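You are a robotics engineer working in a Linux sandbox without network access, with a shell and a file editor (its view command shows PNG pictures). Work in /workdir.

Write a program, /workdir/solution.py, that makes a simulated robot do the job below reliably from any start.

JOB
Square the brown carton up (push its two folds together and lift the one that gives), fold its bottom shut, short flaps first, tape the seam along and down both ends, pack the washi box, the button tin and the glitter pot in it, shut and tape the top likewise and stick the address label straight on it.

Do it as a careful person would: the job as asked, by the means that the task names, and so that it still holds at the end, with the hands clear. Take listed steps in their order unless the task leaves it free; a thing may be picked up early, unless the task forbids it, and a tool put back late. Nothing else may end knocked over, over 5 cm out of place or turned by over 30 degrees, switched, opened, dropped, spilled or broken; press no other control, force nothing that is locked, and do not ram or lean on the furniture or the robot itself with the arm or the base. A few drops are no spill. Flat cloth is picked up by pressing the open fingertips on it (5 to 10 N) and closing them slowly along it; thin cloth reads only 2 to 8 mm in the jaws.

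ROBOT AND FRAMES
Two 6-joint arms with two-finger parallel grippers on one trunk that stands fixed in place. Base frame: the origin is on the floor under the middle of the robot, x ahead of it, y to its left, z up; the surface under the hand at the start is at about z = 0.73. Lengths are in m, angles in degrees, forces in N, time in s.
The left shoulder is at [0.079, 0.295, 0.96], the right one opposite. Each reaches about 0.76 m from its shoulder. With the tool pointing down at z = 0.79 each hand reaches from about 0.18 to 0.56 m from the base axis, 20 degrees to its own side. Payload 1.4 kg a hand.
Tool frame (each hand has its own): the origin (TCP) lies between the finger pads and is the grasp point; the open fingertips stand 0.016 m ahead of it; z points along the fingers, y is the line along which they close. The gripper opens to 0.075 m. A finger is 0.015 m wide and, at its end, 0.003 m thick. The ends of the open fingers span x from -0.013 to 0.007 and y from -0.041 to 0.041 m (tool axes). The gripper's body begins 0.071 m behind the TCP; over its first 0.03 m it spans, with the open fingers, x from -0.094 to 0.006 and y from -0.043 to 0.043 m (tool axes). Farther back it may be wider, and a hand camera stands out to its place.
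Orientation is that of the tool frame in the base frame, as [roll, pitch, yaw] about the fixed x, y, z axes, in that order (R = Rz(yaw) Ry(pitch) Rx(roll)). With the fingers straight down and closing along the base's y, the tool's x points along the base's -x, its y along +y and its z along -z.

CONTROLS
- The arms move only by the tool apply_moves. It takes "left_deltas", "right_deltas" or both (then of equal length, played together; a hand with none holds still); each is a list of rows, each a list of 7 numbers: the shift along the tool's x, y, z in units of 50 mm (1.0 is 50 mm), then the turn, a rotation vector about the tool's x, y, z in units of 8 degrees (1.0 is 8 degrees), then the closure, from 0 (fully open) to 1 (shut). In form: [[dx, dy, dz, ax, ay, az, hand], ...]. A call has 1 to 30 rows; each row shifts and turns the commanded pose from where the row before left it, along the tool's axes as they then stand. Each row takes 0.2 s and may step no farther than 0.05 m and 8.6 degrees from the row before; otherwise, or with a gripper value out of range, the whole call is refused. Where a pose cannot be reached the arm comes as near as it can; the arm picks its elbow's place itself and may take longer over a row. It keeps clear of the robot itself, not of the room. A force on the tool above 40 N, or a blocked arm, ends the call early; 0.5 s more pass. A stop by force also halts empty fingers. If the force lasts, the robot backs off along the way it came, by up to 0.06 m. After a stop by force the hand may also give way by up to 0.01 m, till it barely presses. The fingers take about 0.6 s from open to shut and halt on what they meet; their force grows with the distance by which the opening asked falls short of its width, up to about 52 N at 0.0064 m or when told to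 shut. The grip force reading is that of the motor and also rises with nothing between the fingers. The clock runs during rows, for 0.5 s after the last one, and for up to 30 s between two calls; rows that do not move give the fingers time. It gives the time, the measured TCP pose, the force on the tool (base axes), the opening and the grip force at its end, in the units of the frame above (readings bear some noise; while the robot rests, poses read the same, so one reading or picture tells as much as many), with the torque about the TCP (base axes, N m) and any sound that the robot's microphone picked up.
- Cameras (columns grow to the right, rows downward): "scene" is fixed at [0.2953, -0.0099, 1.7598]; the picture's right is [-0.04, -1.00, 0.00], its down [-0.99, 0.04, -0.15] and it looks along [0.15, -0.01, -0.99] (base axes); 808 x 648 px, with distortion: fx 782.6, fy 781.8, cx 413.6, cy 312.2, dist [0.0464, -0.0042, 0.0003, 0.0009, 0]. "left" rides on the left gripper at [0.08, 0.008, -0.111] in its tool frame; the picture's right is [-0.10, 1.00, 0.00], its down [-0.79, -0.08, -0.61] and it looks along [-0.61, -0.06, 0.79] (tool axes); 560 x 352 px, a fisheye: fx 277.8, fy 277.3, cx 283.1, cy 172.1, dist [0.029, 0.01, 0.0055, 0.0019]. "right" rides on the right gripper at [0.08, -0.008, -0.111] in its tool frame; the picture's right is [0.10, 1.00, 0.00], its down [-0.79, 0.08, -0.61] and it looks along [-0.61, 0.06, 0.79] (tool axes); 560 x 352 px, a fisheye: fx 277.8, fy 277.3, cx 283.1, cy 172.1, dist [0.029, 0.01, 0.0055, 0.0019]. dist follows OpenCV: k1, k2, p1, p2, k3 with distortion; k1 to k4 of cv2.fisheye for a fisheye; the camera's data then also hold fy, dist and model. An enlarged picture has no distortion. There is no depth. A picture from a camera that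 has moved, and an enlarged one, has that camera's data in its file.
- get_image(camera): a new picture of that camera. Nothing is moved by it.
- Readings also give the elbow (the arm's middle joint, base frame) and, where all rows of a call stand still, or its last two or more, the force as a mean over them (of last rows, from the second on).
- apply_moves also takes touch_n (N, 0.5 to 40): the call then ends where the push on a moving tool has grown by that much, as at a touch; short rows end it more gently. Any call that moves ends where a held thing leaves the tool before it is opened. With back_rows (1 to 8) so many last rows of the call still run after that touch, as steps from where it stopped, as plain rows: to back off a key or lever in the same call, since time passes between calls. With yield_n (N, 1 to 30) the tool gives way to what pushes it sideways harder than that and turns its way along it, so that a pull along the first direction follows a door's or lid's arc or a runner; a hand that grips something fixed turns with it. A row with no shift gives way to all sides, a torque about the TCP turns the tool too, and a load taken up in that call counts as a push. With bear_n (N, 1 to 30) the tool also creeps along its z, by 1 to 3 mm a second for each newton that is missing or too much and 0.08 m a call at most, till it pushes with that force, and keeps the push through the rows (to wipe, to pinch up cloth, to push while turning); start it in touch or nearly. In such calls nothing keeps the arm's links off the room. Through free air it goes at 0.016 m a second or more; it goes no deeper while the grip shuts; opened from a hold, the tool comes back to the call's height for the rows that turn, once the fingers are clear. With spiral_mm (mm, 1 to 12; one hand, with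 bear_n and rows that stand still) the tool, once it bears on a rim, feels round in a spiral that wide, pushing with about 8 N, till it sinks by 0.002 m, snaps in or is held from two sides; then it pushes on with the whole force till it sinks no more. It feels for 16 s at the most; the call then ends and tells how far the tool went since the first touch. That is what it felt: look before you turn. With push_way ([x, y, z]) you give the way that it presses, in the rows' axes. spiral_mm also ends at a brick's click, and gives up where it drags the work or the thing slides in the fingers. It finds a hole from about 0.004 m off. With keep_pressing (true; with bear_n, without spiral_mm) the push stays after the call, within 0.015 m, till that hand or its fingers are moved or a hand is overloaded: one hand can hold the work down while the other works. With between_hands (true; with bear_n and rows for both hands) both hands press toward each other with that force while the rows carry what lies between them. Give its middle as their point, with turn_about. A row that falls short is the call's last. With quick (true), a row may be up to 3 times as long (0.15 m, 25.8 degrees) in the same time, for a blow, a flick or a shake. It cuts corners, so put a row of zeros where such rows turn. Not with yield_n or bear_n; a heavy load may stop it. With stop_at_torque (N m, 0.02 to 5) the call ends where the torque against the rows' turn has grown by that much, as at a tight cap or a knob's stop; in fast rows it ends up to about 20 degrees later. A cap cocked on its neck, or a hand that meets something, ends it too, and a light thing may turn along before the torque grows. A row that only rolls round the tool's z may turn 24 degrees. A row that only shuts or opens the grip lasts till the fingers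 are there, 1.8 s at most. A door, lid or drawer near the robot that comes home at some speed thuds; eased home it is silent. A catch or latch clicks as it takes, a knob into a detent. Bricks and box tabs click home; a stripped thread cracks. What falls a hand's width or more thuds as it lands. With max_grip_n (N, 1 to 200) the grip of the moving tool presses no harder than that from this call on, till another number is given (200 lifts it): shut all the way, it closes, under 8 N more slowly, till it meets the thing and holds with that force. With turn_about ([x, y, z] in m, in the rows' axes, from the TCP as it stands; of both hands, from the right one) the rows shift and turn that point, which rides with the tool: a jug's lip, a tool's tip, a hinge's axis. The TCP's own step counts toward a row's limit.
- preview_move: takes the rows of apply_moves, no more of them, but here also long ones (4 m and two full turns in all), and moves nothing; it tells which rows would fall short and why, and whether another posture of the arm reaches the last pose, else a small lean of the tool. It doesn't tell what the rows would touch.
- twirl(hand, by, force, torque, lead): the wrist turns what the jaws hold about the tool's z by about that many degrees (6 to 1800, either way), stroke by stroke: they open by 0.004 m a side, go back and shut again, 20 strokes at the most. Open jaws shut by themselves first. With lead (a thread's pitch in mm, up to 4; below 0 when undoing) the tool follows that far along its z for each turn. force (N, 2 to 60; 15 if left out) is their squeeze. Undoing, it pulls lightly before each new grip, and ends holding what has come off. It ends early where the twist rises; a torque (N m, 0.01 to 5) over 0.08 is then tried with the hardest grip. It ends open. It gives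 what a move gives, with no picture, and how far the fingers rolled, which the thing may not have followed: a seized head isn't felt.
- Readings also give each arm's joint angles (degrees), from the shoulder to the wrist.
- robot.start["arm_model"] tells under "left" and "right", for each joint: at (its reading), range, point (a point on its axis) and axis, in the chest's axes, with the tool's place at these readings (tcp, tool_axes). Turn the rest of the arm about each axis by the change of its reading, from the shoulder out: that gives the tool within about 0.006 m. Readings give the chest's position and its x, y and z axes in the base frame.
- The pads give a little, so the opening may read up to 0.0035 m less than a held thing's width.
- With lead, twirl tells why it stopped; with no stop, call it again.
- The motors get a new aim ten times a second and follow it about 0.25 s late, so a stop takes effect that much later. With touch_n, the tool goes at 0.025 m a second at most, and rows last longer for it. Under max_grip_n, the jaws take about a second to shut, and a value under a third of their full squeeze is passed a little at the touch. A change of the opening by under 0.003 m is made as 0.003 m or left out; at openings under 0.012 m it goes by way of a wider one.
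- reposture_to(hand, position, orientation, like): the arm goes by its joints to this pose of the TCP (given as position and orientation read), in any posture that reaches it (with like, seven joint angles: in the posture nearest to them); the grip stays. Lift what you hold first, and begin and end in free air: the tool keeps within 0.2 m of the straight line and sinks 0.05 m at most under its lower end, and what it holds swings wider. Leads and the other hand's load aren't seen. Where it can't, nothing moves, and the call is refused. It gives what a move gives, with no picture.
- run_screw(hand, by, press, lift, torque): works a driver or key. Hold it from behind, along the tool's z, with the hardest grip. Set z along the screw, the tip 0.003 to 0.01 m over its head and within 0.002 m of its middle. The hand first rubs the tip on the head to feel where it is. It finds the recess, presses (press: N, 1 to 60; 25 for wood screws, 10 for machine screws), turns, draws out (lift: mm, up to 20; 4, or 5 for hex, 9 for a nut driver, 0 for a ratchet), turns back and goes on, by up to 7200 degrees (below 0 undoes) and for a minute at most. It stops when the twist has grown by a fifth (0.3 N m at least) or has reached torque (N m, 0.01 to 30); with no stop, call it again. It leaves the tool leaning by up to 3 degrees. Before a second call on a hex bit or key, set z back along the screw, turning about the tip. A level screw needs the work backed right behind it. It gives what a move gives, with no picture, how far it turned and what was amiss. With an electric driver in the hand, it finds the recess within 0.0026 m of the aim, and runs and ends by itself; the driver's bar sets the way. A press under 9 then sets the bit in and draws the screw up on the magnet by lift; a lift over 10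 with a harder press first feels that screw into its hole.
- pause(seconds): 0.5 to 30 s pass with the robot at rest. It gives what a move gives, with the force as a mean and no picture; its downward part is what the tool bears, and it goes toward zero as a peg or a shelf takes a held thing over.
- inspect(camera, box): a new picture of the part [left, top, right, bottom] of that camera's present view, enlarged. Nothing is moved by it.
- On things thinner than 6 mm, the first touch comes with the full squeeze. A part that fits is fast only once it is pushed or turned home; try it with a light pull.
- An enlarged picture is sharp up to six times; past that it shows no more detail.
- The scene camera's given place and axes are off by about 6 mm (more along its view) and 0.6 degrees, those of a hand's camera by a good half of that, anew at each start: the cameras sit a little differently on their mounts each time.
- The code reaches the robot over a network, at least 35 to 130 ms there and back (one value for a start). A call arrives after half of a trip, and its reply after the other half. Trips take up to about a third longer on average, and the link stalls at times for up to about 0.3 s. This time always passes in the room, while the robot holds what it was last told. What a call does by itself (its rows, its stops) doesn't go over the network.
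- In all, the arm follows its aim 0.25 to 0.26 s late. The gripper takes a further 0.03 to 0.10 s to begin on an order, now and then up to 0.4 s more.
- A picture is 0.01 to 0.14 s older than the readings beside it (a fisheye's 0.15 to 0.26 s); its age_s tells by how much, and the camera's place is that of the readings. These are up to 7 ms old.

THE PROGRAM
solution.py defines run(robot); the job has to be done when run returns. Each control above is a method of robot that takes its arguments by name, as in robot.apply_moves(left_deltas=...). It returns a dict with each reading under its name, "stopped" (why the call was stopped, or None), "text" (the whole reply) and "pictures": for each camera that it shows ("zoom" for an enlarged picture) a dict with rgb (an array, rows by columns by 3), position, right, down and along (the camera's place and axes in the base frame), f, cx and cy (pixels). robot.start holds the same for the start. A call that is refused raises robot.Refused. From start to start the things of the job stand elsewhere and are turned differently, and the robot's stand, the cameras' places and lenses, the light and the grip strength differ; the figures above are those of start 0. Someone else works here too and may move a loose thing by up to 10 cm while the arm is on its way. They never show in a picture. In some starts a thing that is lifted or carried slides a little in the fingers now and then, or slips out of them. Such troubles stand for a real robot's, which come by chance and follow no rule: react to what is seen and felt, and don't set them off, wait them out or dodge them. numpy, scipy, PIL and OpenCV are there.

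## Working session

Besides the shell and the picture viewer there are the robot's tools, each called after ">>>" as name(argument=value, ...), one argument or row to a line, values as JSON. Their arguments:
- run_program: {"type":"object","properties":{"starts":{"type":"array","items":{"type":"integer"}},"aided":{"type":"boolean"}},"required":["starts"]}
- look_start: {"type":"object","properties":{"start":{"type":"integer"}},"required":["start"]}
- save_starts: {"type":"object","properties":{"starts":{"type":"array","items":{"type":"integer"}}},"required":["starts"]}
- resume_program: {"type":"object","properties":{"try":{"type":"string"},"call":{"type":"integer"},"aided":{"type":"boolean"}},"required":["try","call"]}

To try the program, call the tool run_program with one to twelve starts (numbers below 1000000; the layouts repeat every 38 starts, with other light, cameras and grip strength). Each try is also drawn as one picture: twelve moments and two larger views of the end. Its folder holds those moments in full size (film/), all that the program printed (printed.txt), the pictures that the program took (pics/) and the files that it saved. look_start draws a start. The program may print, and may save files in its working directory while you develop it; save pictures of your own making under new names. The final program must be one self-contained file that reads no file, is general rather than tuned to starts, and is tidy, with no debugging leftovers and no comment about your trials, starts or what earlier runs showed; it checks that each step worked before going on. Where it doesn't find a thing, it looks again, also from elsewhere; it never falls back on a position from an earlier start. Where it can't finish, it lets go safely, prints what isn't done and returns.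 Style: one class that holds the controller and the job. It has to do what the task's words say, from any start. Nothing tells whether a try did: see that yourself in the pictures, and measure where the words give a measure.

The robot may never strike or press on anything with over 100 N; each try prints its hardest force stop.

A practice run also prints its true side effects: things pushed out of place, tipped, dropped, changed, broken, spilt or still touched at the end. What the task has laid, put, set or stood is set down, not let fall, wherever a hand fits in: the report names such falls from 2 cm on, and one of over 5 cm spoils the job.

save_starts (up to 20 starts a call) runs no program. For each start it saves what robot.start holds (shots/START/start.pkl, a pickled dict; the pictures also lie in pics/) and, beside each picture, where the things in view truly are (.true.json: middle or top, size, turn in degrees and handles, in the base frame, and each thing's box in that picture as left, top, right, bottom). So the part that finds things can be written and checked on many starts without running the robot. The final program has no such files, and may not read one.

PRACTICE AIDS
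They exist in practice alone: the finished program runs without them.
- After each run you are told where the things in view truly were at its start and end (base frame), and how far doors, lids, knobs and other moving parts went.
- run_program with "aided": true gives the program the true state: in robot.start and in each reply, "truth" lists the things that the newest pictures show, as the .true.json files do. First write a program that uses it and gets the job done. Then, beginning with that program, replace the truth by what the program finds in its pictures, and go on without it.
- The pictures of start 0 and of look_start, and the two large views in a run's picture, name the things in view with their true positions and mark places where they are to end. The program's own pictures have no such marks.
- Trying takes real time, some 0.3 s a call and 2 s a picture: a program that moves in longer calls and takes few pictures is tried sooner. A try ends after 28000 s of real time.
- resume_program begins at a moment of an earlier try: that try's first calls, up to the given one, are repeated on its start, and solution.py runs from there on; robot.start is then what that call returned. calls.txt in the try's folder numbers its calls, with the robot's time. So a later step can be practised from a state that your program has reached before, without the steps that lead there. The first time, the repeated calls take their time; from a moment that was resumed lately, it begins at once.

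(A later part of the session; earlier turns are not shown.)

```bash
cd /workdir && cat src/40_carton.py
```

```text
    # The carton

    def plant(self, hand):
        """Lowers the fingertips in small steps till they lag behind their aim or bear on something."""
        least, free = np.inf, self.now[hand + '_contact_force'][2]
        for _ in range(16):
            self.shift(**{hand: -0.003 * Z})
            lag = self.lag(hand)[2]
            if lag - least > 0.004 or self.now[hand + '_contact_force'][2] > min(free, 4) + 13:
                return self.tip_of(hand)[2]
            least = min(least, lag + 0.001)
        raise InterruptedError('the fingertips did not meet the table')

    def catch_fold(self, spot, along):
        """Pushes the right fingertips from a spot against the fold. False where they pass over it."""
        axes = self.goal['right'][1]
        self.move(right=[tip(spot - 0.01 * along + 0.012 * Z, axes), tip(spot - 0.01 * along, axes)])
        for _ in range(2):
            self.shift(right=0.005 * along)
            self.trim('right')
        reach = (self.tip_of('left') - self.tip_of('right')) @ along - 2 * (HALF_LENGTH + HALF_WIDTH) + 0.035
        self.shift(0.005, right=reach * along)
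        return self.lag('right') @ along < -0.01

    def raise_fold(self, along):
        """Presses the folds together and lifts the right one. False where the carton stays flat."""
        start = {hand: self.tip_of(hand) * [1, 1, 0] + (self.tip_of(hand) - self.lag(hand)) * Z for hand in HANDS}
        stages = ((2, 12), (3, 20), (8, 20), (14, 14), (22, 9), (32, 6), (45, 4))
        left = [(*tip(start['left'], self.goal['left'][1]), -0.85 * force * along) for _, force in stages]
        right = [(*tip(start['right'] + 0.16 * ((1 - cos(angle)) * along + (sin(angle) - sin(2)) * Z),
                       self.goal['right'][1]), force * along) for angle, force in stages]
        self.move(0.008, 3, left=left, right=right)
        if np.linalg.norm(self.tip_of('left') - self.tip_of('right')) < np.linalg.norm(start['left'] - start['right']) - 0.02:
            return True
        self.move(0.012, left=(*left[0][:2], 0 * Z), right=[(*pose[:2], 0 * Z) for pose in right[::-2]])
        return False

    def slide_flat(self):
        """Draws the flat carton to the work place under two fingertips."""
        def station(middle, yaw, up):
            return {hand: tip(middle + turn(Z, yaw) @ [-0.03, along, 0] + up * Z, leaning(hand, 12, 18))
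                    for hand, along in (('left', 0.04), ('right', -0.19))}

        middle, yaw = self.middle, self.yaw
        self.closure.update(left=SHUT, right=SHUT)
        self.swing(**station(middle, yaw, 0.16))
        self.move(**station(middle, yaw, 0.035))
        self.trim(*HANDS)
        self.move(**station(middle, yaw, 0.022))
        depth = {hand: self.plant(hand) - TABLE for hand in HANDS}
        self.move(0.012, **{hand: [(*station(middle + (self.place - middle) * part, yaw * (1 - part), depth[hand])[hand], -9 * Z)
                                   for part in (0, 0.33, 0.67, 1)] for hand in HANDS})
        self.shift(0.012, **{hand: -self.lag(hand) * [1, 1, 0] for hand in HANDS})
        self.lift(0.12, *HANDS)

    def stop_fold(self, gap):
        """Plants the left fingertips a gap away from the carton's left fold. Returns how far across the carton they stand."""
        def pose(across, lean, forward, roll, up=0):
            return tip(self.at(across, HALF_LENGTH + gap, up), leaning('left', lean, forward, self.yaw) @ turn(Z, roll))

        def room(stance):
            tube = distance(balls(*pose(*stance), SHUT), Block(self.at(0, gap, 0.16), self.yaw, (0.256, 0.23))) - HAND_BALLS[:, 3]
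            return (min(clearance(*pose(*stance), self.others('carton'), SHUT), tube[6:].min() + 0.015,
                        (margin('left', *pose(*stance)) - 3) / 300, 0.02) - abs(np.subtract(stance, (0, 32, 8, 0))) @ [0.04, 1e-4, 5e-5, 5e-5])

        stance = max(product((0, -0.025), (24, 32, 40), (-5, 8, 20, 32), range(-45, 46, 15)), key=room)
        self.closure['left'] = SHUT
        self.swing(left=pose(*stance, 0.16))
        self.move(left=pose(*stance, 0.028))
        self.trim('left')
        self.shift(left=-0.01 * Z)
        self.plant('left')
        return stance[0]

    def open_tube(self, across):
        """Opens the flat carton half way, trying the fold at several heights. Returns where its lower right fold is."""
        spot, along, axes = self.at(across, -0.287, 0), turn(Z, self.yaw) @ Y, leaning('right', 20, 0, self.yaw)
        self.swing(right=tip(spot + 0.16 * Z, axes))
        self.move(right=tip(spot + 0.028 * Z, axes))
        self.trim('right')
        self.shift(right=-0.014 * Z)
        spot[2] = self.plant('right') + 0.012 + 0.16 * sin(self.shear - 5) * (self.shear > 9)
        for _ in range(10):
            if not self.catch_fold(spot, along):
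                spot[2] -= 0.002
            elif self.raise_fold(along):
                return self.tip_of('right') - self.lag('right') - 0.16 * sin(45) * (Z - along)
            else:
                spot[2] += 0.0025
        raise InterruptedError('the carton did not open')

    def square_up(self, gap):
        """Opens the carton into a tube and bends it past square, so that it springs back to nearly square."""
        def wall(angle):
            return 0.16 * (sin(angle) * Z - cos(angle) * along)

        def corner(angle, squeeze=0, press=0):
            return (*tip(hinge + wall(angle), leaning('right', np.interp(angle, [45, 85], [20, 32]), 5, self.yaw)),
                    squeeze * along - press * unit(wall(angle)))

        def on_top(angle, press=0, inboard=0.11, up=0):
            return (*tip(flat(hinge) + wall(angle) + inboard * along + (stop[2] + 0.007 + up) * Z, leaning('left', 34, 25, self.yaw)),
                    -press * unit(wall(angle)))

        along, across = turn(Z, self.yaw) @ Y, self.stop_fold(gap)
        stop = self.tip_of('left')
        self.closure['right'] = SHUT
        if self.shear < 20:
            hinge = self.open_tube(across)
        else:
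            hinge = self.at(across, gap - HALF_LENGTH - 0.008, -0.008)
            position, axes, _ = corner(self.shear)
            self.swing(right=(position - 0.055 * along + 0.06 * Z, axes))
            self.move(0.012, right=[(position - 0.055 * along, axes)] + [corner(angle, 4) for angle in np.linspace(self.shear, 58, 3)])
        self.move(0.012, right=[corner(58, 4), corner(72, 3, 1), corner(85, 1, 4), corner(95, 0, 5)])
        self.move(left=[(*tip(stop + aside * along + up * Z, self.goal['left'][1]), 0 * Z) for aside, up in ((0.015, 0.03), (0.025, 0.1))]
                  + [on_top(95, 0, 0.26, 0.03), on_top(95, up=0.03)])
        self.move(0.008, left=on_top(95, 10))
        stages = ((105, 10), (115, 9), (125, 6), (135, 3))
        self.move(0.012, left=[on_top(*stage) for stage in stages], right=[corner(angle, 0, 4) for angle, _ in stages])
        self.wait(15)
        self.move(0.015, left=[on_top(angle, 3) for angle in (120, 105, 92)], right=[corner(angle, 0, 3) for angle in (120, 105, 92)])
        self.move(0.015, left=on_top(90, up=0.05), right=(corner(88)[0] + 0.05 * Z, *corner(88)[1:]))

    def stand_up(self):
        """Takes the lying tube by its upper flap and rears it onto its far end."""
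        def held(crease, pitch, yaw=0):
            axes = axes_from(turn(Z, yaw) @ turn(Y, pitch) @ X, -turn(Z, yaw) @ Y)
            return crease - 0.05 * axes[:, 2], axes

        def reared(angle):
            return self.place - HALF_WIDTH * X + turn(Y, angle) @ [-FLAP - WALL - 0.004, 0, 0.16]

        crease, yaw = self.at(-WALL / 2, -0.16 * cos(self.shear), 0.16 * sin(self.shear) + 0.004), self.yaw
        ahead, axes = turn(Z, yaw) @ X, held(crease, 28, yaw)[1]
        mouth = crease - 0.047 * ahead + 0.01 * Z
        self.closure['right'] = OPEN
        steep = held(crease, np.interp(crease[0], [0.35, 0.41], [45, 28]), yaw)[1]
        self.swing(right=(mouth - 0.065 * ahead + 0.1 * Z, steep))
        self.move(right=(mouth - 0.065 * ahead + 0.005 * Z, steep))
        self.trim('right')
        self.move(0.012, right=(mouth, axes))
        self.grip(20, right=SHUT)
        self.move(0.015, right=[held(crease + 0.05 * Z - 0.03 * ahead, 42, yaw)] + [
            held(reared(angle), pitch) for angle, pitch in ((30, 55), (45, 68), (60, 80), (75, 82), (90, 82))])
        self.grip(right=0.5)
        self.shift(right=-0.065 * self.goal['right'][1][:, 2])

    def clasp(self, axle, yaw, reach, force=0):
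        """Poses of both hands, their fingertips facing each other along an axle."""
        along = turn(Z, yaw) @ Y
        axes = {hand: leaning(hand, 40, 12, 0.8 * yaw) if SIDE[hand] * yaw > 0
                else leaning(hand, 40 + 0.15 * abs(yaw), 12 + 0.45 * abs(yaw)) for hand in HANDS}
        return {hand: (*tip(axle + SIDE[hand] * reach * along, axes[hand]), -SIDE[hand] * force * along) for hand in HANDS}

    def through(self, stations, step=0.02):
        return self.move(step, **{hand: [station[hand] for station in stations] for hand in HANDS})

    def turn_over(self, landing):
        """Lifts the carton between the fingertips so that its bottom swings down, and rolls it onto the table."""
        def held(ahead, height, reach=HALF_LENGTH, force=12):
            return self.clasp(landing + ahead * X + height * Z, 0, reach, force)

        axle = self.at(-0.018, 0, -0.081)
        self.closure.update(left=SHUT, right=SHUT)
        self.swing(**self.clasp(axle + 0.13 * Z, self.yaw, HALF_LENGTH + 0.05))
        self.move(**self.clasp(axle, self.yaw, HALF_LENGTH + 0.03))
        self.trim(*HANDS)
        self.through([self.clasp(axle + up * Z, self.yaw, HALF_LENGTH, force) for up, force in ((0, 0), (0, 12), (0.075, 12))], 0.008)
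        self.through([held(-0.08, 0.17), held(-0.085, 0.148)], 0.012)
        self.wait(1.5)
        self.through([held(-0.045, 0.126), held(-0.005, 0.102), held(0.018, 0.078), held(0.018, 0.078, force=0)], 0.008)
        self.expect_carton(landing)
        self.through([held(0.018, 0.08, HALF_LENGTH + 0.035, 0), held(0.018, 0.21, HALF_LENGTH + 0.05, 0)])

    def slide(self, place, by):
        """Takes the standing carton between the fingertips, draws it to a place and turns it.

        Returns the angle by which it was turned, which the reach of the arms may keep below the one asked."""
        grip = wrap(self.yaw + np.clip(by, -16, 16), 90) - np.clip(by, -16, 16)
        half = HALF_LENGTH if abs(wrap(grip - self.yaw, 180)) < 45 else HALF_WIDTH
        by = np.clip(grip + by, -48, 48) - grip
        middle, clear = self.middle - 0.028 * Z, 0.065 + 0.045 * cos(self.flaps.min())
        way = (place - middle) * [1, 1, 0]
        self.closure.update(left=SHUT, right=SHUT)
        self.swing(**self.clasp(middle + clear * Z, grip, half + 0.035))
        self.move(**self.clasp(middle, grip, half + 0.028))
        self.trim(*HANDS)
        self.move(0.012, **self.clasp(middle, grip, half - 0.01))
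        self.through([self.clasp(middle + way * part, grip + by * part, half - 0.01) for part in np.linspace(0.2, 1, 5)]
                     + [self.clasp(middle + way, grip + by, half + 0.025)], 0.012)
        self.expect_carton(place)
        self.move(**self.clasp(middle + way + clear * Z, grip + by, half + 0.03))
        return by

    def arrange(self, place, by):
        """Brings the standing carton to a place and turns it by an angle, in as many goes as it takes."""
        for _ in range(8):
            if abs(by) < 8 and np.linalg.norm((self.middle - place)[:2]) < 0.022:
                return
            before = self.yaw
            asked = self.slide(place, by)
            self.find_carton()
            by -= asked + wrap(self.yaw - before - asked, 180)
        raise RuntimeError('the carton could not be brought into place')

    def at(self, across, along, up):
        """A point given from the middle of the carton's rim, or of its lower wall while it lies."""
        return self.middle + turn(Z, self.yaw) @ [across, along, up]

    def spread_long_flaps(self):
        """Bends the long flaps a little outward, so that the short ones pass between them."""
        def station(across, up):
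            return {'left': tip(self.at(-across, 0.03, up), leaning('left', 38, 0, self.yaw)),
                    'right': tip(self.at(across, 0.03, up), leaning('right', 30, 25, self.yaw))}

        self.closure.update(left=SHUT, right=SHUT)
        self.swing(left=tip(self.at(-0.055, 0.11, 0.12), leaning('left', 38, 0)),
                   right=tip(self.at(0.04, -0.08, 0.12), leaning('right', 30, 25)))
        self.through([station(0.05, 0.11), station(0.05, 0.06)])
        self.through([station(0.112, 0.06), station(0.05, 0.06), station(0.05, 0.11)], 0.012)

    def fold_short_flaps(self):
        def station(angle, radius=0.06):
            return {hand: tip(self.at(0, SIDE[hand] * (0.111 - radius * sin(angle)), radius * cos(angle)),
                              leaning(hand, 28, 15)) for hand in HANDS}

        self.closure.update(left=SHUT, right=SHUT)
        self.swing(**station(-30, 0.11))
        self.move(**station(-35))
        self.trim(*HANDS)
        self.through([station(angle) for angle in range(-20, 131, 15)], 0.012)
        self.wait(5)
        self.through([station(angle) for angle in (100, 70, 40)] + [station(20, 0.12)])

    def fold_long_flaps(self):
        """The right hand holds the short flaps down till the near flap covers them, then fetches the far one."""
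        def near(angle, radius=0.066, force=0, lean=0):
            return (*tip(self.at(radius * sin(angle) - 0.086, 0.058, radius * cos(angle)), leaning('left', 32, lean, self.yaw)),
                    force * turn(Z, self.yaw) @ [cos(angle), 0, -sin(angle)])

        def far(angle, radius=0.06, force=0):
            axes = leaning('right', 35, np.interp(angle, [20, 90], [24, 10]), self.yaw)
            return (*tip(self.at(0.086 - radius * sin(angle), 0.03, radius * cos(angle)), axes),
                    force * turn(Z, self.yaw) @ [-cos(angle), 0, -sin(angle)])

        bar, ahead = slanting('right', 50, 10, self.yaw), turn(Z, self.yaw) @ X
        self.closure.update(left=SHUT, right=SHUT)
        tilting = [near(-19, 0.061), near(-6, 0.052), near(20, 0.05), near(52, 0.053)]
        closing = [near(58, 0.061, 2), near(66, force=4), near(78, force=6), near(92, force=9), near(92, 0.06, 9, 28)]
        if self.flaps[3] > 35:
            self.swing(left=near(-21, 0.14), right=far(20, 0.11))
            self.move(0.012, left=near(-28, 0.085), right=[far(50), far(92, 0.05, 12)])
            self.move(0.008, left=tilting + closing)
        else:
            if self.flaps[2] > 35:
                self.swing(left=near(20, 0.11))
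                self.move(0.012, left=near(50))
            else:
                self.swing(left=near(-21, 0.14), right=tip(self.at(0.03, 0.052, 0.12), bar))
                self.trim(*HANDS)
                self.move(0.015, left=near(-28, 0.085), right=tip(self.at(0.03, 0.052, -0.022), bar))
                self.move(0.008, left=tilting)
                self.move(right=tip(self.at(0.04, 0, 0.12), bar))
            self.swing(right=far(0, 0.13))
            self.move(right=[far(-18, 0.12), far(-36, 0.072), far(-18)])
            self.move(0.008, left=closing, right=[far(-6, force=2), far(0, force=3), far(0, force=2), far(-3)])
            pull = 3
            for angle, force in ((15, 1), (35, 3), (50, 4), (62, 5), (76, 6), (92, 8)):
                position, axes, push = far(angle, force=force)
                self.move(0.012, right=(position, axes, push - pull * min(2 * cos(angle), 1) * ahead))
                pull = np.clip(pull + 250 * self.lag('right') @ ahead, 0, 12)
        self.wait(10)
        self.move(left=near(25, 0.1, lean=15), right=far(20, 0.11))
```

```bash
cd /workdir && cat src/60_pack.py src/80_job.py
```

```text
    # The goods

    def others(self, name=None):
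        return [block for other, block in self.things.items() if other != name]

    def grasp(self, thing, yaw, lean):
        """The pose that takes a thing by its sides, the camera toward yaw + 180 and lowered by the lean."""
        length, width, height = thing.size
        offset = [0.45 * (width - length), 0, FINGERTIP * cos(lean) - 0.011 - 0.2 * height]
        return thing.top + turn(Z, yaw) @ offset, leaning('left', 0, lean, yaw)

    def best_grasp(self, hand, name, thing, leans):
        """Worth, yaw and lean of the best way to take a thing. The worth is below zero where there is none."""
        def worth(yaw, lean):
            position, axes = self.grasp(thing, yaw, lean)
            reach = min(margin(hand, position + up * Z, axes) for up in (0, 0.07)) - 2
            return reach if reach < 0 else min(1.5 * reach, 1000 * clearance(position, axes, blocks) - 5, 20) * (1 - abs(lean) / 150)

        blocks = self.others(name)
        yaws = range(-180, 180, 12) if thing.size[0] == thing.size[1] else (thing.yaw, thing.yaw + 180)
        return max((worth(yaw, lean), yaw, lean) for yaw in yaws for lean in leans)

    def take(self, hand, name, yaw, lean):
        """Lifts a thing a little. False where it turns out to lie elsewhere."""
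        thing = self.things[name]
        position, axes = self.grasp(thing, yaw, lean)
        self.closure[hand] = OPEN
        self.travel(hand, position + 0.065 * Z, axes)
        self.trim(hand)
        seen = fit_thing(self.glance(hand), name, thing.top, 0.12)
        if not seen:
            raise InterruptedError(f'the {name} is not where it was')
        if np.linalg.norm(seen.top - thing.top) > 0.025 or abs(wrap(seen.yaw - thing.yaw, 180)) > 12:
            self.things[name] = seen
            return False
        self.move(0.012, **{hand: [(position + seen.top - thing.top + up * Z, axes) for up in (0.045, 0)]})
        self.grip(12, **{hand: SHUT})
        self.shift(0.015, **{hand: 0.07 * Z})
        if min(abs(self.now[hand + '_opening'] - width) for width in GOODS[name]) > 0.007:
            self.shift(0.015, **{hand: -0.07 * Z})
            self.grip(**{hand: OPEN})
            raise InterruptedError(f'the fingers missed the {name}')
        return True

    def travel(self, hand, position, axes):
        """Goes to a pose by way of a height that clears the open carton."""
        self.rise(hand)
        self.swing(**{hand: (np.r_[position[:2], self.ceiling(position)], axes)})
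        if self.ceiling(position) > position[2]:
            self.move(**{hand: (position, axes)})

    def rise(self, *hands):
        for hand in hands:
            height = self.ceiling(self.goal[hand][0]) - self.goal[hand][0][2]
            if height > 0:
                self.lift(height, hand)

    def ceiling(self, position):
        near = distance(np.r_[position[:2], TABLE], self.things['carton'])
        return max(position[2], np.interp(near, [0.1, 0.2], [self.things['carton'].top[2] + 0.07, 0.9]), 0.9)

    def set_down(self, hand, pose):
        """Lowers a held thing from a little above a pose, lets go of it and draws the hand up."""
        self.move(0.015, **{hand: (pose[0] + 0.02 * Z, pose[1])})
        self.trim(hand)
        self.move(0.006, **{hand: (pose[0] - 0.002 * Z, pose[1])})
        self.grip(**{hand: 1 - (self.now[hand + '_opening'] + 0.013) / 0.075})
        self.shift(0.015, **{hand: 0.055 * Z})

    def free_spot(self, hand, name, lean):
        """Where a hand at this lean can put a thing so that the right hand can take it for the carton."""
        best = 0, None, None
        for x in self.place[0] + np.arange(-0.05, 0.11, 0.035):
            for y in np.arange(-0.145, -0.04, 0.02):
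                for yaw in range(-120, 121, 30):
                    spot = Block(np.array([x, y, TABLE + GOODS[name][2]]), yaw, GOODS[name])
                    position, axes = self.grasp(spot, yaw, lean)
                    worth = min(1.5 * margin(hand, position + 0.07 * Z, axes) - 3, 1.5 * margin(hand, position, axes) - 3,
                                1000 * clearance(position, axes, self.others(name)) - 5, 25,
                                1000 * min(distance(spot.top, block) for block in self.others(name)) - 500 * spot.size[0] - 15)
                    if worth > best[0]:
                        worth = min(worth, self.best_grasp('right', name, spot, [SLOTS[name][2]])[0])
                        best = max(best, (worth, spot, yaw), key=lambda choice: choice[0])
        return best[1:]

    def bring_near(self, hand, name, yaw, lean):
        """Moves a thing to where the right hand reaches it with the fingers down."""
        spot, turned = self.free_spot(hand, name, lean)
        if spot is None:
            raise RuntimeError(f'there is no room for the {name} beside the carton')
        if self.take(hand, name, yaw, lean):
            position, axes = self.grasp(spot, turned, lean)
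            self.travel(hand, position + 0.06 * Z, axes)
            self.set_down(hand, (position, axes))
            self.things[name] = spot

    def drag(self, hand, top, by, roll, force):
        """Presses the fingertips on the top of a thing and draws it along."""
        position, axes = pressing(hand, top, roll)
        self.closure[hand] = SHUT
        self.travel(hand, position + 0.03 * Z, axes)
        self.trim(hand)
        self.move(0.008, **{hand: [(position, axes)] + [(*pressing(hand, top + part * by, roll), -force * Z) for part in (0, 0.33, 0.67, 1)]})
        self.move(**{hand: (*pressing(hand, top + by + 0.05 * Z, roll), 0 * Z)})

    def nudging(self, hand, roll, thing, start, end):
        """Poses in which the shut fingers come down behind a thing and push it from one place to another."""
        way = unit(flat(end - start))
        extent = thing.size[0] / 2 if thing.size[0] == thing.size[1] else 0.5 / max(abs(way @ turn(Z, thing.yaw)) / thing.size)
        points = np.linspace(start - (extent + 0.03) * way, end - (extent + 0.012) * way, 5) - 0.007 * Z
        poses = [pressing(hand, point + 0.012 * unit(point - BASE[hand]), roll) for point in points]
        return [(point + 0.005 * flat(axes[:, 0]), axes) for point, (_, axes) in zip(points, poses)]

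    def plan_nudge(self, name):
        """Hand and poses for the first stretch of the shortest clear way to where a thing can be taken."""
        def length(corners):
            return np.linalg.norm(np.diff(corners, axis=0), axis=1).sum() + 0.03 * len(corners)

        def is_clear(corners, spare):
            way = flat(np.concatenate([np.linspace(a, b, 12)[2:] for a, b in zip(corners, corners[1:])]))
            off_mat = distance(way, feeder_parts(*self.label)[0])
            return (min(distance(way, block).min() for block in blocks) > radius + spare
                    and (off_mat + 0.005 > np.minimum(np.maximum.accumulate(off_mat), radius + spare)).all())

        def fingers(start, end):
            def room(hand, roll):
                poses = self.nudging(hand, roll, thing, start, end)
                return min(0.02, *(min(clearance(*pose, blocks, SHUT), margin(hand, *pose) / 200, (pose[1][:, 0] @ way + 0.45) / 20)
                                   for pose in poses)) - np.linalg.norm(start - BASE[hand]) / 200, hand, poses

            way = unit(end - start)
            end = start + min(np.linalg.norm(end - start), 0.08) * way
            return max((room(hand, roll) for hand in HANDS for roll in (-90, 90, 0)), key=lambda choice: choice[0])

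        thing, blocks, radius = self.things[name], self.others(name), GOODS[name][0] / 2
        rings = [(hand, self.resting(thing, BASE[hand] + reach * turn(Z, heading) @ X))
                 for hand, reach, heading in product(HANDS, (0.4, 0.45), range(-55, 56, 5))]
        ends = [spot.top for hand, spot in rings if spot.top[0] > self.edge + 0.09 and self.best_grasp(hand, name, spot, [20])[0] > 8]
        asides = [thing.top + step * turn(Z, heading) @ X for step in (0.04, 0.08, 0.11, 0.14, 0.18) for heading in range(45, 316, 15)]
        ways = sorted(([thing.top, *aside, end] for end in ends for aside in [[]] + [[aside] for aside in asides]), key=length)
        for spare, corners in product((0.016, 0.004, -0.015, -0.04), ways):
            if is_clear(corners, spare):
                legs = [fingers(*leg) for leg in zip(corners, corners[1:])]
                if all(room > 0.002 for room, _, _ in legs):
                    return legs[0][1:]
        raise RuntimeError(f'the {name} is out of reach')

    def draw_near(self, name):
        """Pushes a thing that no hand can take a stretch nearer."""
        hand, poses = self.plan_nudge(name)
        self.closure[hand] = SHUT
        self.travel(hand, poses[0][0] + 0.04 * Z, poses[0][1])
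        self.trim(hand)
        self.move(0.008, **{hand: poses})
        self.rise(hand)
        self.find_thing(name)

    def put_in(self, name, yaw):
        """Takes a thing with the right hand and sets it on the carton's floor."""
        across, along, lean = SLOTS[name]

        def over(across, along, up):
            spot = Block(self.at(across, along, 0) * [1, 1, 0] + (FLOOR + GOODS[name][2] + up) * Z, 0, GOODS[name])
            return self.grasp(spot, self.yaw - 90, lean)

        entry = 0.8 * along - 0.007
        if not self.take('right', name, yaw, lean):
            return False
        self.travel('right', *over(0, entry, 0.19))
        self.trim('right')
        self.move(0.02, right=[over(0, entry, 0.07), over(across, along, 0.055)])
        self.set_down('right', over(across, along, 0))
        self.move(0.02, right=[over(0, entry, 0.08), over(0, entry, 0.19)])
        return True

    def is_packed(self, name):
        """Looks into the carton for a thing."""
        camera = self.peek('right', self.at(0, 0, -WALL), self.at(0, -0.03, 0.27))
        seen = fit_thing(camera, name, np.r_[self.middle[:2], FLOOR + GOODS[name][2]], HALF_LENGTH, True)
        return bool(seen) and distance(seen.top, self.things['carton']) == 0

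    def advance(self, name):
        """Takes a thing one step toward the carton. True where that step has put it in."""
        thing = self.things[name]
        worth, yaw, _ = self.best_grasp('right', name, thing, [SLOTS[name][2]])
        if worth > 3:
            return self.put_in(name, yaw)
        (worth, yaw, lean), hand = max((self.best_grasp(hand, name, thing, range(20, 45, 6)), hand) for hand in HANDS)
        if worth > 0:
            self.bring_near(hand, name, yaw, lean)
        else:
            self.draw_near(name)
        return False

    def pack(self, name):
        for _ in range(16):
            try:
                self.find_carton()
                if not self.advance(name):
                    self.rise(*HANDS)
                    continue
            except InterruptedError:
                self.recover()
                self.find_carton()
            if not self.is_packed(name):
                self.find_thing(name)
                if distance(self.things[name].top, self.things['carton']) > 0:
                    continue
            del self.things[name]
            return
        raise RuntimeError(f'the {name} is not in the carton')

    # The job

    def recover(self):
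        """Draws the hands back after a stop, and puts down the tape gun where it is still held."""
        for height in (0.06, 0.04, 0.02, 0):
            self.sag = {hand: (np.zeros(3), np.eye(3)) for hand in HANDS}
            try:
                self.lift(height, *(hand for hand in HANDS if not self.parked(hand)))
                if self.hold is not None and self.now['right_opening'] > 0.01:
                    self.swing(right=self.gun_grasp(self.gun_rest, self.hold, 0.1))
                    self.lay_gun(self.gun_rest)
                self.hold, self.pivot['right'], self.load['right'] = None, FINGERTIP * Z, (0 * Z, 0 * Z)
                self.rise(*HANDS)
                self.park()
                return self.realign()
            except (InterruptedError, self.robot.Refused):
                continue

    def insist(self, what, step, done, tries=4):
        """Repeats a step till a look shows that it has worked."""
        for _ in range(tries):
            try:
                step()
            except InterruptedError:
                self.recover()
            if done():
                return
        raise RuntimeError(f'{what} did not work')

    def find_goods(self):
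        """Looks where the feeder and the goods that are not yet packed are."""
        self.find_label()
        for name in GOODS.keys() & self.things.keys():
            self.find_thing(name)

    def prepare(self):
        """Looks the table over, chooses the work place and clears the tape gun from it."""
        self.survey()
        self.gun = self.gun_rest = gun_at(np.clip(self.edge + 0.07, 0.3, 0.4), -0.65, 24)
        self.label = np.array([self.edge + 0.27, 0.2, LABEL_HEIGHT]), 0
        self.find_label()
        mat = feeder_parts(*self.label)[0]
        self.things.update({name: Block(mat.top + size[2] * Z, 0, size) for name, size in GOODS.items()},
                           carton=Block(np.array([self.edge + 0.18, -0.24, TABLE]), 0, (0, 0, 0)))
        self.find_carton(LYING)
        self.calibrate()
        self.find_goods()
        nearest = min(self.things[name].top[1] - np.hypot(*self.things[name].size[:2]) / 2 for name in (*GOODS, 'feeder'))
        front = np.array([self.edge, np.clip(nearest - 0.19, -0.21, -0.15), TABLE])
        self.place = np.r_[np.clip(min(max(self.edge + 0.15, 0.435), self.edge + distance(front, self.things['leaflet']) - 0.2), 0.405, 0.47), front[1:]]
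        self.bring_gun(self.gun_rest)

    def work_on_carton(self, what, step, done, *levels):
        """Repeats a step till a look at the carton shows that it has worked."""
        self.insist(what, step, lambda: self.find_carton(*levels) and done())

    def open_carton(self):
        self.find_carton()
        self.work_on_carton('placing the flat carton', self.slide_flat, lambda: np.linalg.norm(self.middle - self.place) < 0.03 and abs(self.yaw) < 10)
        gaps = iter((0.018, 0.027, 0.014, 0.033))
        self.work_on_carton('squaring the carton', lambda: self.square_up(next(gaps)), lambda: self.shear > 75)
        self.work_on_carton('standing the carton up', self.stand_up, lambda: self.level == UPENDED, LYING, UPENDED)

    def fold(self):
        def squarely(step):
            if abs(self.yaw - 8) > 17 or np.linalg.norm((self.middle - self.place)[:2]) > 0.035:
                self.arrange(self.place, 8 - self.yaw)
            step()

        def short_flaps():
            if self.flaps[2:].max() > 3:
                self.spread_long_flaps()
                self.find_carton()
            squarely(self.fold_short_flaps)

        self.work_on_carton('folding the short flaps', lambda: squarely(short_flaps), lambda: self.flaps[:2].min() > 45)
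        self.work_on_carton('folding the long flaps', lambda: squarely(self.fold_long_flaps), lambda: self.flaps[2:].min() > 35)

    def tape(self):
        """Tapes the seam from each end in turn. Where the tape does not take, the roller is run a little to either side."""
        def attempt():
            self.bring_gun(self.gun_rest)
            self.find_carton()
            self.arrange(self.place, wrap(HEADING - self.yaw, 180))
            self.track = track + next(asides)
            self.tape_half()

        for by in (0, -180):
            self.arrange(self.place, wrap(HEADING - self.yaw, 180) + by)
            track, asides = self.track, iter((0, 0, 0.012, -0.012, 0, 0.024, -0.024, 0))
            self.insist('taping', attempt, self.half_taped, 8)

    def close_bottom(self):
        self.fold()
        self.tape()

    def turn_carton_over(self):
        self.arrange(self.place, wrap(HEADING - self.yaw, 180))
        self.work_on_carton('turning the carton over', lambda: self.turn_over(np.array([self.place[0], -0.34, TABLE])),
                            lambda: self.flaps.max() < 45, UPENDED, UPRIGHT)
        self.level = UPRIGHT

    def pack_goods(self):
        for name in GOODS:
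            self.find_goods()
            self.pack(name)

    def close_top(self):
        self.find_carton()
        self.arrange(self.place, wrap(HEADING - self.yaw, 180))
        self.fold()
        self.tape()

    def put_gun_back(self):
        self.find_carton()
        self.arrange(self.place, 0)
        self.bring_gun(self.gun_home)

    def work(self):
        steps = [self.prepare, self.open_carton, self.close_bottom, self.turn_carton_over, self.pack_goods, self.close_top,
                 self.stick_label, self.put_gun_back]
        try:
            while steps:
                steps[0]()
                steps.pop(0)
            self.park()
        except (RuntimeError, InterruptedError, self.robot.Refused) as trouble:
            print(f'Stopped because {trouble}. Not done:', ', '.join(step.__name__.replace('_', ' ') for step in steps))
            self.recover()
```

```bash
cd /workdir && cat src/30_see.py src/50_tape.py
```

```text
    # Looking

    def develop(self, name, picture):
        """Adds to a picture its tints, as they differ from that of the table."""
        camera = dict(picture, **{key: np.array(picture[key], float) for key in ('position', 'right', 'down', 'along')})
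        camera['position'] -= self.eye_error * (name == 'scene')
        if name not in self.wood:
            self.wood[name] = table_tint(camera)
        return dict(camera, tints=tints(camera['rgb']) - self.wood[name])

    def look(self, point=None, size=0.55):
        """A picture of the scene camera, enlarged round a point where one is given."""
        if point is None:
            return self.develop('scene', self.robot.get_image(camera='scene')['pictures']['scene'])
        half = self.eye['f'] * size / 2 / np.linalg.norm(point - self.eye['position']) * np.array([1, 0.85])
        corner = np.clip(project(self.eye, point) - half, 0, np.maximum(self.eye['size'] - 2 * half, 0))
        box = np.r_[corner, np.minimum(corner + 2 * half, self.eye['size'])].astype(int).tolist()
        return self.develop('scene', self.robot.inspect(camera='scene', box=box)['pictures']['zoom'])

    def glance(self, hand):
        return self.develop(hand, self.robot.get_image(camera=hand)['pictures'][hand])

    def peek(self, hand, target, eye, aslant=38):
        """A picture of a hand's camera, taken from a point toward a target that lies so far aslant of the fingers."""
        lens = axes_from([-sin(aslant), -0.06 * SIDE[hand], cos(aslant)], Z)
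        turns = [turn(target - eye, roll) @ axes_from(target - eye, X) @ lens.T for roll in range(0, 360, 15)]
        poses = [(eye - axes @ [0.08, 0.008 * SIDE[hand], -0.111], axes) for axes in turns]
        self.closure[hand] = OPEN
        self.travel(hand, *max(poses, key=lambda pose: min(margin(hand, *pose), 700 * clearance(*pose, self.others()))))
        self.wait(0.5)
        return self.glance(hand)

    def overlook(self, hand, point, aside=0):
        """A picture of a place from above, in which the fingers do not hide it."""
        way = flat(point - BASE[hand])
        eye = point - way + turn(Z, aside) @ unit(way) * np.clip(np.linalg.norm(way) - 0.1, 0.2, 0.4) + 0.37 * Z
        return self.peek(hand, point, eye, 19)

    def views(self, point):
        """Pictures of a place from one side after the other."""
        self.park()
        yield self.look(point, 0.7)
        for aside in (0, -12, 12):
            camera = self.overlook(HANDS[int(point[1] < 0)], point, aside)
            self.park()
            yield camera

    def search(self, name, fit, point):
        """What a fit finds in the first picture that shows a thing near a point."""
        for camera in self.views(point):
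            found = fit(camera, point)
            if found:
                return found
        raise RuntimeError(f'the {name} was not found')

    def survey(self):
        """Learns the table's colour in each camera, and finds the table's edge, the wall and the leaflet."""
        for hand in HANDS:
            self.develop(hand, self.robot.start['pictures'][hand])
        self.park()
        camera = self.look()
        self.eye = dict(camera, rgb=None, tints=None, size=np.array(camera['rgb'].shape[1::-1]))
        self.edge, self.things['wall'], self.things['leaflet'] = find_room(camera)

    def calibrate(self):
        """Finds how far the scene camera is off, by where it shows the fingertips in front of the flat carton."""
        errors = []
        for hand, along, heights in (('left', 0.06, (0.2, 0.11)), ('right', -0.2, (0.11, 0.2))):
            self.closure[hand] = SHUT
            ray = unit(self.eye['position'] - self.at(-0.03, along, 0))
            for height in heights:
                point = self.at(-0.03, along, 0) + ray * height / ray[2]
                poses = [tip(point, leaning(hand, lean, forward)) for lean in range(-45, 46, 15) for forward in (0, 15, 30)]
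                self.swing(**{hand: max(poses, key=lambda pose: abs(pose[1][:, 1] @ ray) + min(margin(hand, *pose) - 8, 0))})
                shift = fit_fingers(shrunk(self.look(point, 0.2), 2), *self.pose(hand))
                errors.append(shift - ray * shift[2] / ray[2])
            self.park(hand)
        self.eye_error = np.mean(errors, axis=0)

    def find_carton(self, *levels):
        """Looks how the carton is placed. levels tell how it may be: LYING, UPENDED or UPRIGHT. Returns the picture."""
        self.park()
        masked = [cuboid(*feeder_parts(*self.label)[0]._replace(size=(0.2, 0.35, 0))), *gun_parts(self.gun, self.eye['position'])[1:]]
        for _ in range(3):
            near = self.things['carton'].top
            camera = self.look(np.r_[near[:2], TABLE + 0.09], 0.6)
            fits = {level: fit_tube(camera, masked, near) if level == LYING else fit_carton(camera, masked, level, near)
                    for level in levels or [self.level]}
            self.level = max(fits, key=lambda level: fits[level][0])
            _, self.middle, self.yaw, self.shear, self.flaps = fits[self.level]
            self.things['carton'] = carton_block(self.middle, self.yaw, self.shear, self.flaps)
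            if np.linalg.norm((self.things['carton'].top - near)[:2]) < 0.07:
                break
        return camera

    def expect_carton(self, place):
        self.things['carton'] = self.things['carton']._replace(top=np.r_[place[:2], self.things['carton'].top[2]])

    def find_label(self):
        self.label = self.search('label', fit_feeder, self.label[0])
        self.things['feeder'] = Block(self.label[0] + 0.014 * turn(Z, self.label[1]) @ Y, self.label[1], (0.12, 0.142, 0.075))

    def find_thing(self, name):
        seen = self.search(name, lambda camera, near: fit_thing(camera, name, near, 0.25), self.things[name].top)
        self.things[name] = self.resting(seen, seen.top)

    def resting(self, thing, place):
        """A thing as it stands at a place, on the mat or on the table."""
        on_mat = distance(flat(place), feeder_parts(*self.label)[0]) == 0
        return thing._replace(top=np.r_[place[:2], (MAT if on_mat else TABLE) + thing.size[2]])

    def sight_gun(self, expected):
        """The gun as it shows from over its handle, or from higher up where that is out of reach."""
        hold = self.best_hold(expected) if expected.stance == 'flat' else None
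        if hold is None:
            return fit_gun(self.overlook('right', gun_point(expected, GUN_MIDDLE)), expected)
        self.closure['right'] = OPEN
        self.travel('right', *self.gun_grasp(expected, hold, 0.13))
        self.wait(0.5)
        return fit_gun(self.glance('right'), expected)

    def find_gun(self):
        """Looks for the tape gun where it should be, then all over the right of the table, till two looks agree."""
        for place in (None, (0.45, -0.62), (0.4, -0.45), (0.65, -0.55), (0.35, -0.78), (0.6, -0.75), (0.5, -0.2)):
            guess = fit_gun(self.overlook('right', np.r_[place, TABLE]), gun_at(*place, 0)) if place else self.gun
            for _ in range(3):
                seen = guess and self.sight_gun(guess)
                if seen and np.linalg.norm(seen.handle - guess.handle) < 0.05 and seen.stance[:3] == guess.stance[:3]:
                    self.gun = seen
                    return
                guess = seen
        raise RuntimeError('the tape gun was not found')

    # The tape gun

    def gun_grasp(self, gun, hold, up=0, back=0):
        """The pose that holds the lying gun by its handle. hold gives the tool's axes in those of the gun."""
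        return gun.handle + turn(Z, gun.yaw) @ (GUN_GRIP - back * X) + up * Z, turn(Z, gun.yaw) @ hold

    def best_hold(self, *places, back=0):
        """A hold with which the right hand reaches the gun at each of these places, or None."""
        def worth(hold):
            poses = [self.gun_grasp(place, hold, up, back) for place in places for up in (0, 0.08)]
            return min(min(margin('right', *pose), 500 * clearance(*pose, self.others()), 8) for pose in poses)

        leans = (25, 10, 35, -5, -20, -33, -45)[:7 if back else 5]
        hold = max((turn(Y, -lean) @ turn(Z, roll) @ DOWN for roll in (0, 180) for lean in leans), key=worth)
        return hold if worth(hold) > 0 else None

    def gun_lies_at(self, place):
        return (np.linalg.norm(self.gun.handle - place.handle) < 0.03 and abs(wrap(self.gun.yaw - place.yaw)) < 12
                and self.gun.stance == place.stance)

    def grip_gun(self, hold, back=0, force=200):
        """Closes the fingers on the gun's handle, so far back from the usual spot."""
        expected = self.gun
        self.closure['right'] = OPEN
        self.travel('right', *self.gun_grasp(expected, hold, 0.08, back))
        self.trim('right')
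        seen = fit_gun(self.glance('right'), expected)
        self.gun = seen or expected
        if not (seen and self.gun_lies_at(expected)):
            raise InterruptedError('the tape gun is not where it was')
        self.gun_home = self.gun_home or seen
        self.move(0.015, right=[self.gun_grasp(seen, hold, up, back) for up in (0.05, self.gun_rest.handle[2] - seen.handle[2])])
        self.grip(force, right=SHUT)
        if abs(self.now['right_opening'] - HANDLE_WIDTH) > 0.006:
            self.grip(right=OPEN)
            raise InterruptedError('the fingers missed the handle of the tape gun')

    def take_gun(self, hold):
        self.grip_gun(hold)
        self.hold, self.load['right'] = hold, (hold.T @ (GUN_MIDDLE - GUN_GRIP), GUN_WEIGHT * Z)
        self.shift(0.015, right=0.05 * Z)

    def skim(self, pose):
        """Carries the gun to a pose by the arm's joints, low over the table and without swinging out to the left."""
        outline = (GUN_OUTLINE - GUN_GRIP) @ self.hold
        way = [tool_pose('right', angles) for angles in np.linspace(*(joints('right', *end)[0] for end in (self.goal['right'], pose)), 7)]
        bounds = np.array([(0, position[1] + (outline @ axes[1]).max(), position[2] + (outline @ axes[2]).min()) for position, axes in way])
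        wanted = np.linspace(bounds[0], bounds[-1], 7)
        wanted[1:-1, 1] = np.minimum(bounds[1:-1, 1], wanted[:, 1].max() - 0.015)
        self.sag['right'] = 0 * Z, np.eye(3)
        self.move(0.045, 8, right=[(position + shift, axes) for (position, axes), shift in zip(way, wanted - bounds)][1:])

    def lay_gun(self, place):
        self.pivot['right'] = FINGERTIP * Z
        self.skim(self.gun_grasp(place, self.hold, 0.045))
        self.trim('right')
        self.move(0.008, right=self.gun_grasp(place, self.hold, 0.005))
        self.load['right'] = 0 * Z, 0 * Z
        self.move(0.004, 2, right=self.gun_grasp(place, self.hold))
        self.grip(right=OPEN)
        self.gun, self.hold = place, None
        self.shift(right=0.12 * Z)

    def turn_gun_over(self, hold):
        """Lifts the gun loosely by the end of its handle till it hangs, and lowers it onto its other side."""
        def propped(nose, angle, up=0):
            return self.gun_grasp(self.gun_rest, other, 0.25 * sin(angle) + up, 0.27 * cos(angle) - nose)

        other = CARRYING_HOLD if hold[0, 0] > 0 else TAPING_HOLD
        self.grip_gun(hold, HANDLE_END, 15)
        position, axes = self.goal['right']
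        inward = flat(BASE['right'] - position)
        self.move(0.012, right=(position + 0.29 * Z + inward * max(1 - 0.4 / np.linalg.norm(inward), 0), axes))
        self.swing(right=propped(0.05, 90, 0.04))
        self.wait(2)
        self.move(0.01, right=[propped(*stage) for stage in ((0.05, 90), (0.05, 70), (0.05, 50), (0.07, 35), (0.14, 15), (0.205, 0))])
        self.grip(right=OPEN)
        self.gun = self.gun_rest
        self.lift(0.12, 'right')

    def draw_gun(self):
        """Presses on the gun's roll, and tips the gun over where it stands on edge or else draws it into reach."""
        roll, plate = gun_point(self.gun, GUN_ROLL), -gun_axes(self.gun)[:, 2]
        if abs(plate[2]) < 0.5:
            by = 0.08 * plate * (1 if roll[0] + 0.15 * plate[0] > self.edge and distance(roll + 0.12 * plate, self.things['leaflet']) else -1)
            self.drag('right', roll + ROLL_RADIUS * Z, by, 0, 5)
        else:
            by = np.array([max(0.36 - self.gun.handle[0], self.edge + 0.08 - roll[0]), -0.6 - self.gun.handle[1], 0])
            self.drag('right', roll + 0.025 * Z, by, 0, 16)
        self.gun = self.gun._replace(handle=self.gun.handle + by)

    def bring_gun(self, place):
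        """Sees to it that the gun lies at a place, the right way up."""
        def carry():
            if self.gun.stance == 'flat' and (hold := self.best_hold(self.gun, place)) is not None:
                self.take_gun(hold)
                self.lay_gun(place)
            elif self.gun.stance == 'flipped' and (hold := self.best_hold(self.gun, back=HANDLE_END)) is not None:
                self.turn_gun_over(hold)
            else:
                self.draw_gun()

        def there():
            self.find_gun()
            return self.gun_lies_at(place)

        if not there():
            self.insist('moving the tape gun', carry, there, 10)

    def roller_at(self, across, along, up):
        """The tool pose that puts the middle of the hanging gun's roller at a point by the seam."""
        gun = turn(Z, self.yaw) @ turn(X, 20) @ axes_from(-X, -Z)
        return self.at(across, along, up) + gun @ (GUN_GRIP - ROLLER), gun @ TAPING_HOLD

    def hold_down(self):
        """Presses both long flaps shut under the open left fingers, and looks how far the carton has swayed."""
        axes = slanting('left', 48, -1, self.yaw) @ turn(Z, 180)
        self.closure['left'] = OPEN
        self.swing(left=tip(self.at(0, 0.07, 0.1), axes), right=PARKED['right'])
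        self.move(left=tip(self.at(0, 0.07, 0.06), axes))
        self.trim('left')
        self.move(0.008, left=tip(self.at(0, 0.07, 0.03), axes))
        for force in (20, 25, 30):
            self.move(0.008, left=(*tip(self.at(0, 0.07, 0), axes), -force * Z))
            if self.now['left_contact_force'][2] > 19:
                break
        self.middle, self.yaw = fit_held_carton(self.look(self.middle, 0.45), self.middle, self.yaw, self.level)

    def roller_reading(self):
        """Where the roller is read to be, from the middle of the carton's rim."""
        return (self.tip_of('right') - self.middle) @ turn(Z, self.yaw)

    def roll(self, along, up, inward=0, down=0, step=0.005):
        """Takes the roller to a point, pushing with these forces, and steers it back toward its track."""
        push = inward * turn(Z, self.yaw) @ Y - down * Z
        self.move(step, right=(*self.roller_at(self.track + self.steer, along, up), push))
        self.steer += 0.4 * (self.track - self.roller_reading()[0]) * (inward > 0)

    def roll_up_end(self):
        """Rolls up the carton's end and over its edge. Returns where along the seam the roller met the end."""
        end = -HALF_LENGTH - ROLLER_RADIUS
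        self.skim(self.roller_at(0, end - 0.05, TABLE + 0.05 - self.level))
        self.move(right=self.roller_at(self.track, end - 0.035, -0.058))
        self.trim('right')
        self.steer = -0.003
        self.roll(end, -0.058, 12, step=0.008)
        self.roll(end, -0.024, 12)
        end = self.roller_reading()[1] - 0.011
        for up in np.arange(-0.014, 0.025, 0.006):
            self.roll(end, up, 9)
            if self.roller_reading()[1] > end + 0.028:
                return end
        raise InterruptedError('the roller did not get over the edge')

    def roll_along_seam(self, end):
        """Presses the roller onto the seam, rolls it back nearly to the edge and then on past the middle."""
        self.steer = 0.007
        self.roll(end + 0.035, self.roller_reading()[2], step=0.012)
        self.roll(end + 0.035, ROLLER_RADIUS - 0.004, 3, 12, 0.008)
        top = np.clip(self.roller_reading()[2], 0, 0.02) - 0.004
        for along in np.arange(0.027, 0.005, -0.005):
            if self.roller_reading()[1] > end + 0.03:
                self.roll(end + along, top, 3, 12)
        for along in np.linspace(end + 0.06, 0.025, 4):
            self.steer -= 0.003
            self.roll(along, top, 3, 12, 0.007)
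            if self.lag('right')[2] < -0.012:
                raise InterruptedError('the roller ran off the carton')

    def tape_half(self):
        """Rolls tape up the right end of the carton and along the seam past the middle, then tears it off."""
        self.hold_down()
        self.take_gun(TAPING_HOLD)
        self.pivot['right'] = TAPING_HOLD.T @ (ROLLER - GUN_GRIP)
        self.roll_along_seam(self.roll_up_end())
        self.move(0.015, right=[(*self.roller_at(0, 0.02, 0.04), 0 * Z), self.roller_at(0, -0.02, 0.1)])
        self.move(right=[self.roller_at(0, -HALF_LENGTH - aside, up) for aside, up in (
            (-0.06, 0.045), (0.03, 0.045), (0.062, 0), (0.062, TABLE + 0.05 - self.level))])
        self.lay_gun(self.gun_rest)
        self.lift(0.1, 'left')

    def half_taped(self):
        """Whether tape runs without a gap up the right end and along the shut seam to its middle."""
        def cover(camera, start, end):
            way = np.arange(start, end, 0.002)
            points = grid(np.arange(-0.06, 0.061, 0.002), np.maximum(way, 0) - HALF_LENGTH, np.minimum(way, 0))
            return tape_cover(camera, self.middle + points @ turn(Z, self.yaw).T)

        scene = self.find_carton()
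        side = self.peek('right', self.at(0, -HALF_LENGTH, -0.01), self.at(-0.01, -HALF_LENGTH - 0.16, 0.11))
        return cover(side, -0.036, 0.026) > 0.92 and max(cover(camera, 0.015, HALF_LENGTH) for camera in (side, scene)) > 0.95
```

```bash
cd /workdir && cat dev/dragplot.py; cat dev/mk2.sh; cat tmp/full.py; dev/lg2 097_start66 905 925 170
```

```text
exec(open('/workdir/dev/lay.py').read())
import sys
from multiprocessing import Pool
def px(p): return (int(250-(p[1]-0.12)*500),int(420-(p[0]-0.05)*500))
def box(im,b,c):
    P=[px(b.top+turn(Z,b.yaw)@[i*b.size[0]/2,j*b.size[1]/2,0]) for i,j in((1,1),(1,-1),(-1,-1),(-1,1))];cv2.polylines(im,[np.array(P)],True,c,1)
def one(a):
    s,d=a;im=np.full((430,500,3),255,np.uint8)
    p=Packer.__new__(Packer);p.things=dict(d['things']);p.place=d['place'];p.yaw=15;p.edge=d['edge'];p.label=d['label'];p.drag=lambda *a:print(s,a[0],a[3]);p.rise=p.find_thing=lambda *a:0
    p.things['carton']=Block(np.array([p.place[0],-0.34,.907]),0,(.177,.237,.1))
    for b in p.things.values(): box(im,b,(0,0,0))
    box(im,feeder_parts(*p.label)[0],(150,150,150));cv2.circle(im,px(BASE['left']),int(.48*500),(0,160,0));cv2.circle(im,px(BASE['right']),int(.48*500),(0,160,0));cv2.line(im,px([p.edge,1]),px([p.edge,-1]),(0,0,0))
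    o=f"{s:2d} "
    for n in GOODS:
        t=p.things[n];(w,y,l),h=max((p.best_grasp(h,n,t,range(20,45,6)),h) for h in HANDS)
        for _ in range(9):
            if w>0: break
            h,Q=p.plan_nudge(n);v=flat(Q[-1][0]-Q[0][0]);p.things[n]=p.resting(t,t.top+v-.018*unit(v));o+=h[0].upper()+str(round(joints(h,*Q[0])[0][5]/90));cv2.arrowedLine(im,px(t.top),px(p.things[n].top),(0,0,255));t=p.things[n];box(im,t,(255,0,0));(w,y,l),h=max((p.best_grasp(h,n,t,range(20,45,6)),h) for h in HANDS)
        o+=f"{h[0]}{w:.0f} "
        if w>0 and p.free_spot(h,n,l)[0] is None: o+='NOSPOT'
        del p.things[n]
    cv2.putText(im,o,(5,420),0,.6,(0,0,0));return im
L=[int(a) for a in sys.argv[1:]]
I=Pool(2).map(one,[a for a in layouts() if a[0] in L]);I+=[I[0]*0]*(-len(I)%3)
cv2.imwrite('/workdir/tmp/m.png',np.vstack([np.hstack(I[i:i+3]) for i in range(0,len(I),3)]))
#!/bin/bash
cd /workdir; cat src/[1-8]*.py dev/wrap.py - > solution.py; python3 dev/dry2.py
def run(robot):
    b=Dev(robot);b.go(*b.onward('prepare'))
905 1771 travel:sw r [428 -629 882] e [-5 -3 -4] [0 -1 0] F [-5 5 -1] o 75 m 19 
906 1772 travel:mo r [427 -623 814] e [-6 4 -4] [1 0 0] F [-1 1 2] o 75 m 33 
907 1773 grip_gun:tr r [437 -628 817] e [4 -1 -1] [0 -1 0] F [-5 5 1] o 75 m 32 
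908 get_image right
gun flat [395 -640] 25 err [23 0 0] 0 0
909 1778 grip_gun:mo r [432 -618 738] e [-1 5 1] [1 0 0] F [-4 3 8] o 75 m 46 
910 1779 grip_gun:gr r [438 -627 739] e [5 -4 2] [-1 -1 0] F [0 -1 3] o 22 m 46 stopped in row 1 (right hand): the force on the tool passed its limit at 40 N (the reading
trouble moving the tape gun stopped in row 1 (right hand): the force on the tool passed its limit 
recover
911 1780 recover:li r [435 -628 792] e [-3 -2 -7] [-1 1 0] F [2 -1 -6] o 22 m 38 
912 1782 rise:li r [438 -631 876] e [0 -4 -10] [-1 1 0] F [1 -2 -5] o 22 m 21 
913 1785 park:sw r [10 -581 1032] e [2 14 -8] [4 0 1] F [-1 -3 -2] o 22 m 32 
914 reposture_to clock: 1786.2 left_position: [0.2719, 0.289, 1.0547] left_orientation: [-179.9, 35.4, 177.8] left_contact_force: [0.0, -0.4, 1.2] left_moment: [-0.04,
915 reposture_to clock: 1787.0 left_position: [0.272, 0.2892, 1.0546] left_orientation: [179.9, 35.4, 177.5] left_contact_force: [-0.4, -1.1, 0.0] left_moment: [-0.03,
916 1791 travel:sw r [432 -623 888] e [-1 -1 2] [0 0 -1] F [-4 5 -2] o 75 m 20 heard:thud
917 1792 travel:mo r [431 -620 870] e [-3 2 2] [0 1 -1] F [1 -2 3] o 75 m 24 
918 pause 0.5
919 get_image right
gun None
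920 1796 rise:li r [432 -624 883] e [-1 -1 -3] [0 0 -1] F [0 0 -2] o 75 m 20 
921 1799 travel:sw r [413 -544 951] e [-1 4 -6] [2 0 0] F [5 -2 0] o 75 m 32 
922 pause 0.5
923 get_image right
gun None
924 1803 travel:sw r [354 -391 956] e [4 1 -1] [1 0 1] F [3 1 1] o 75 m 35 
925 pause 0.5
```

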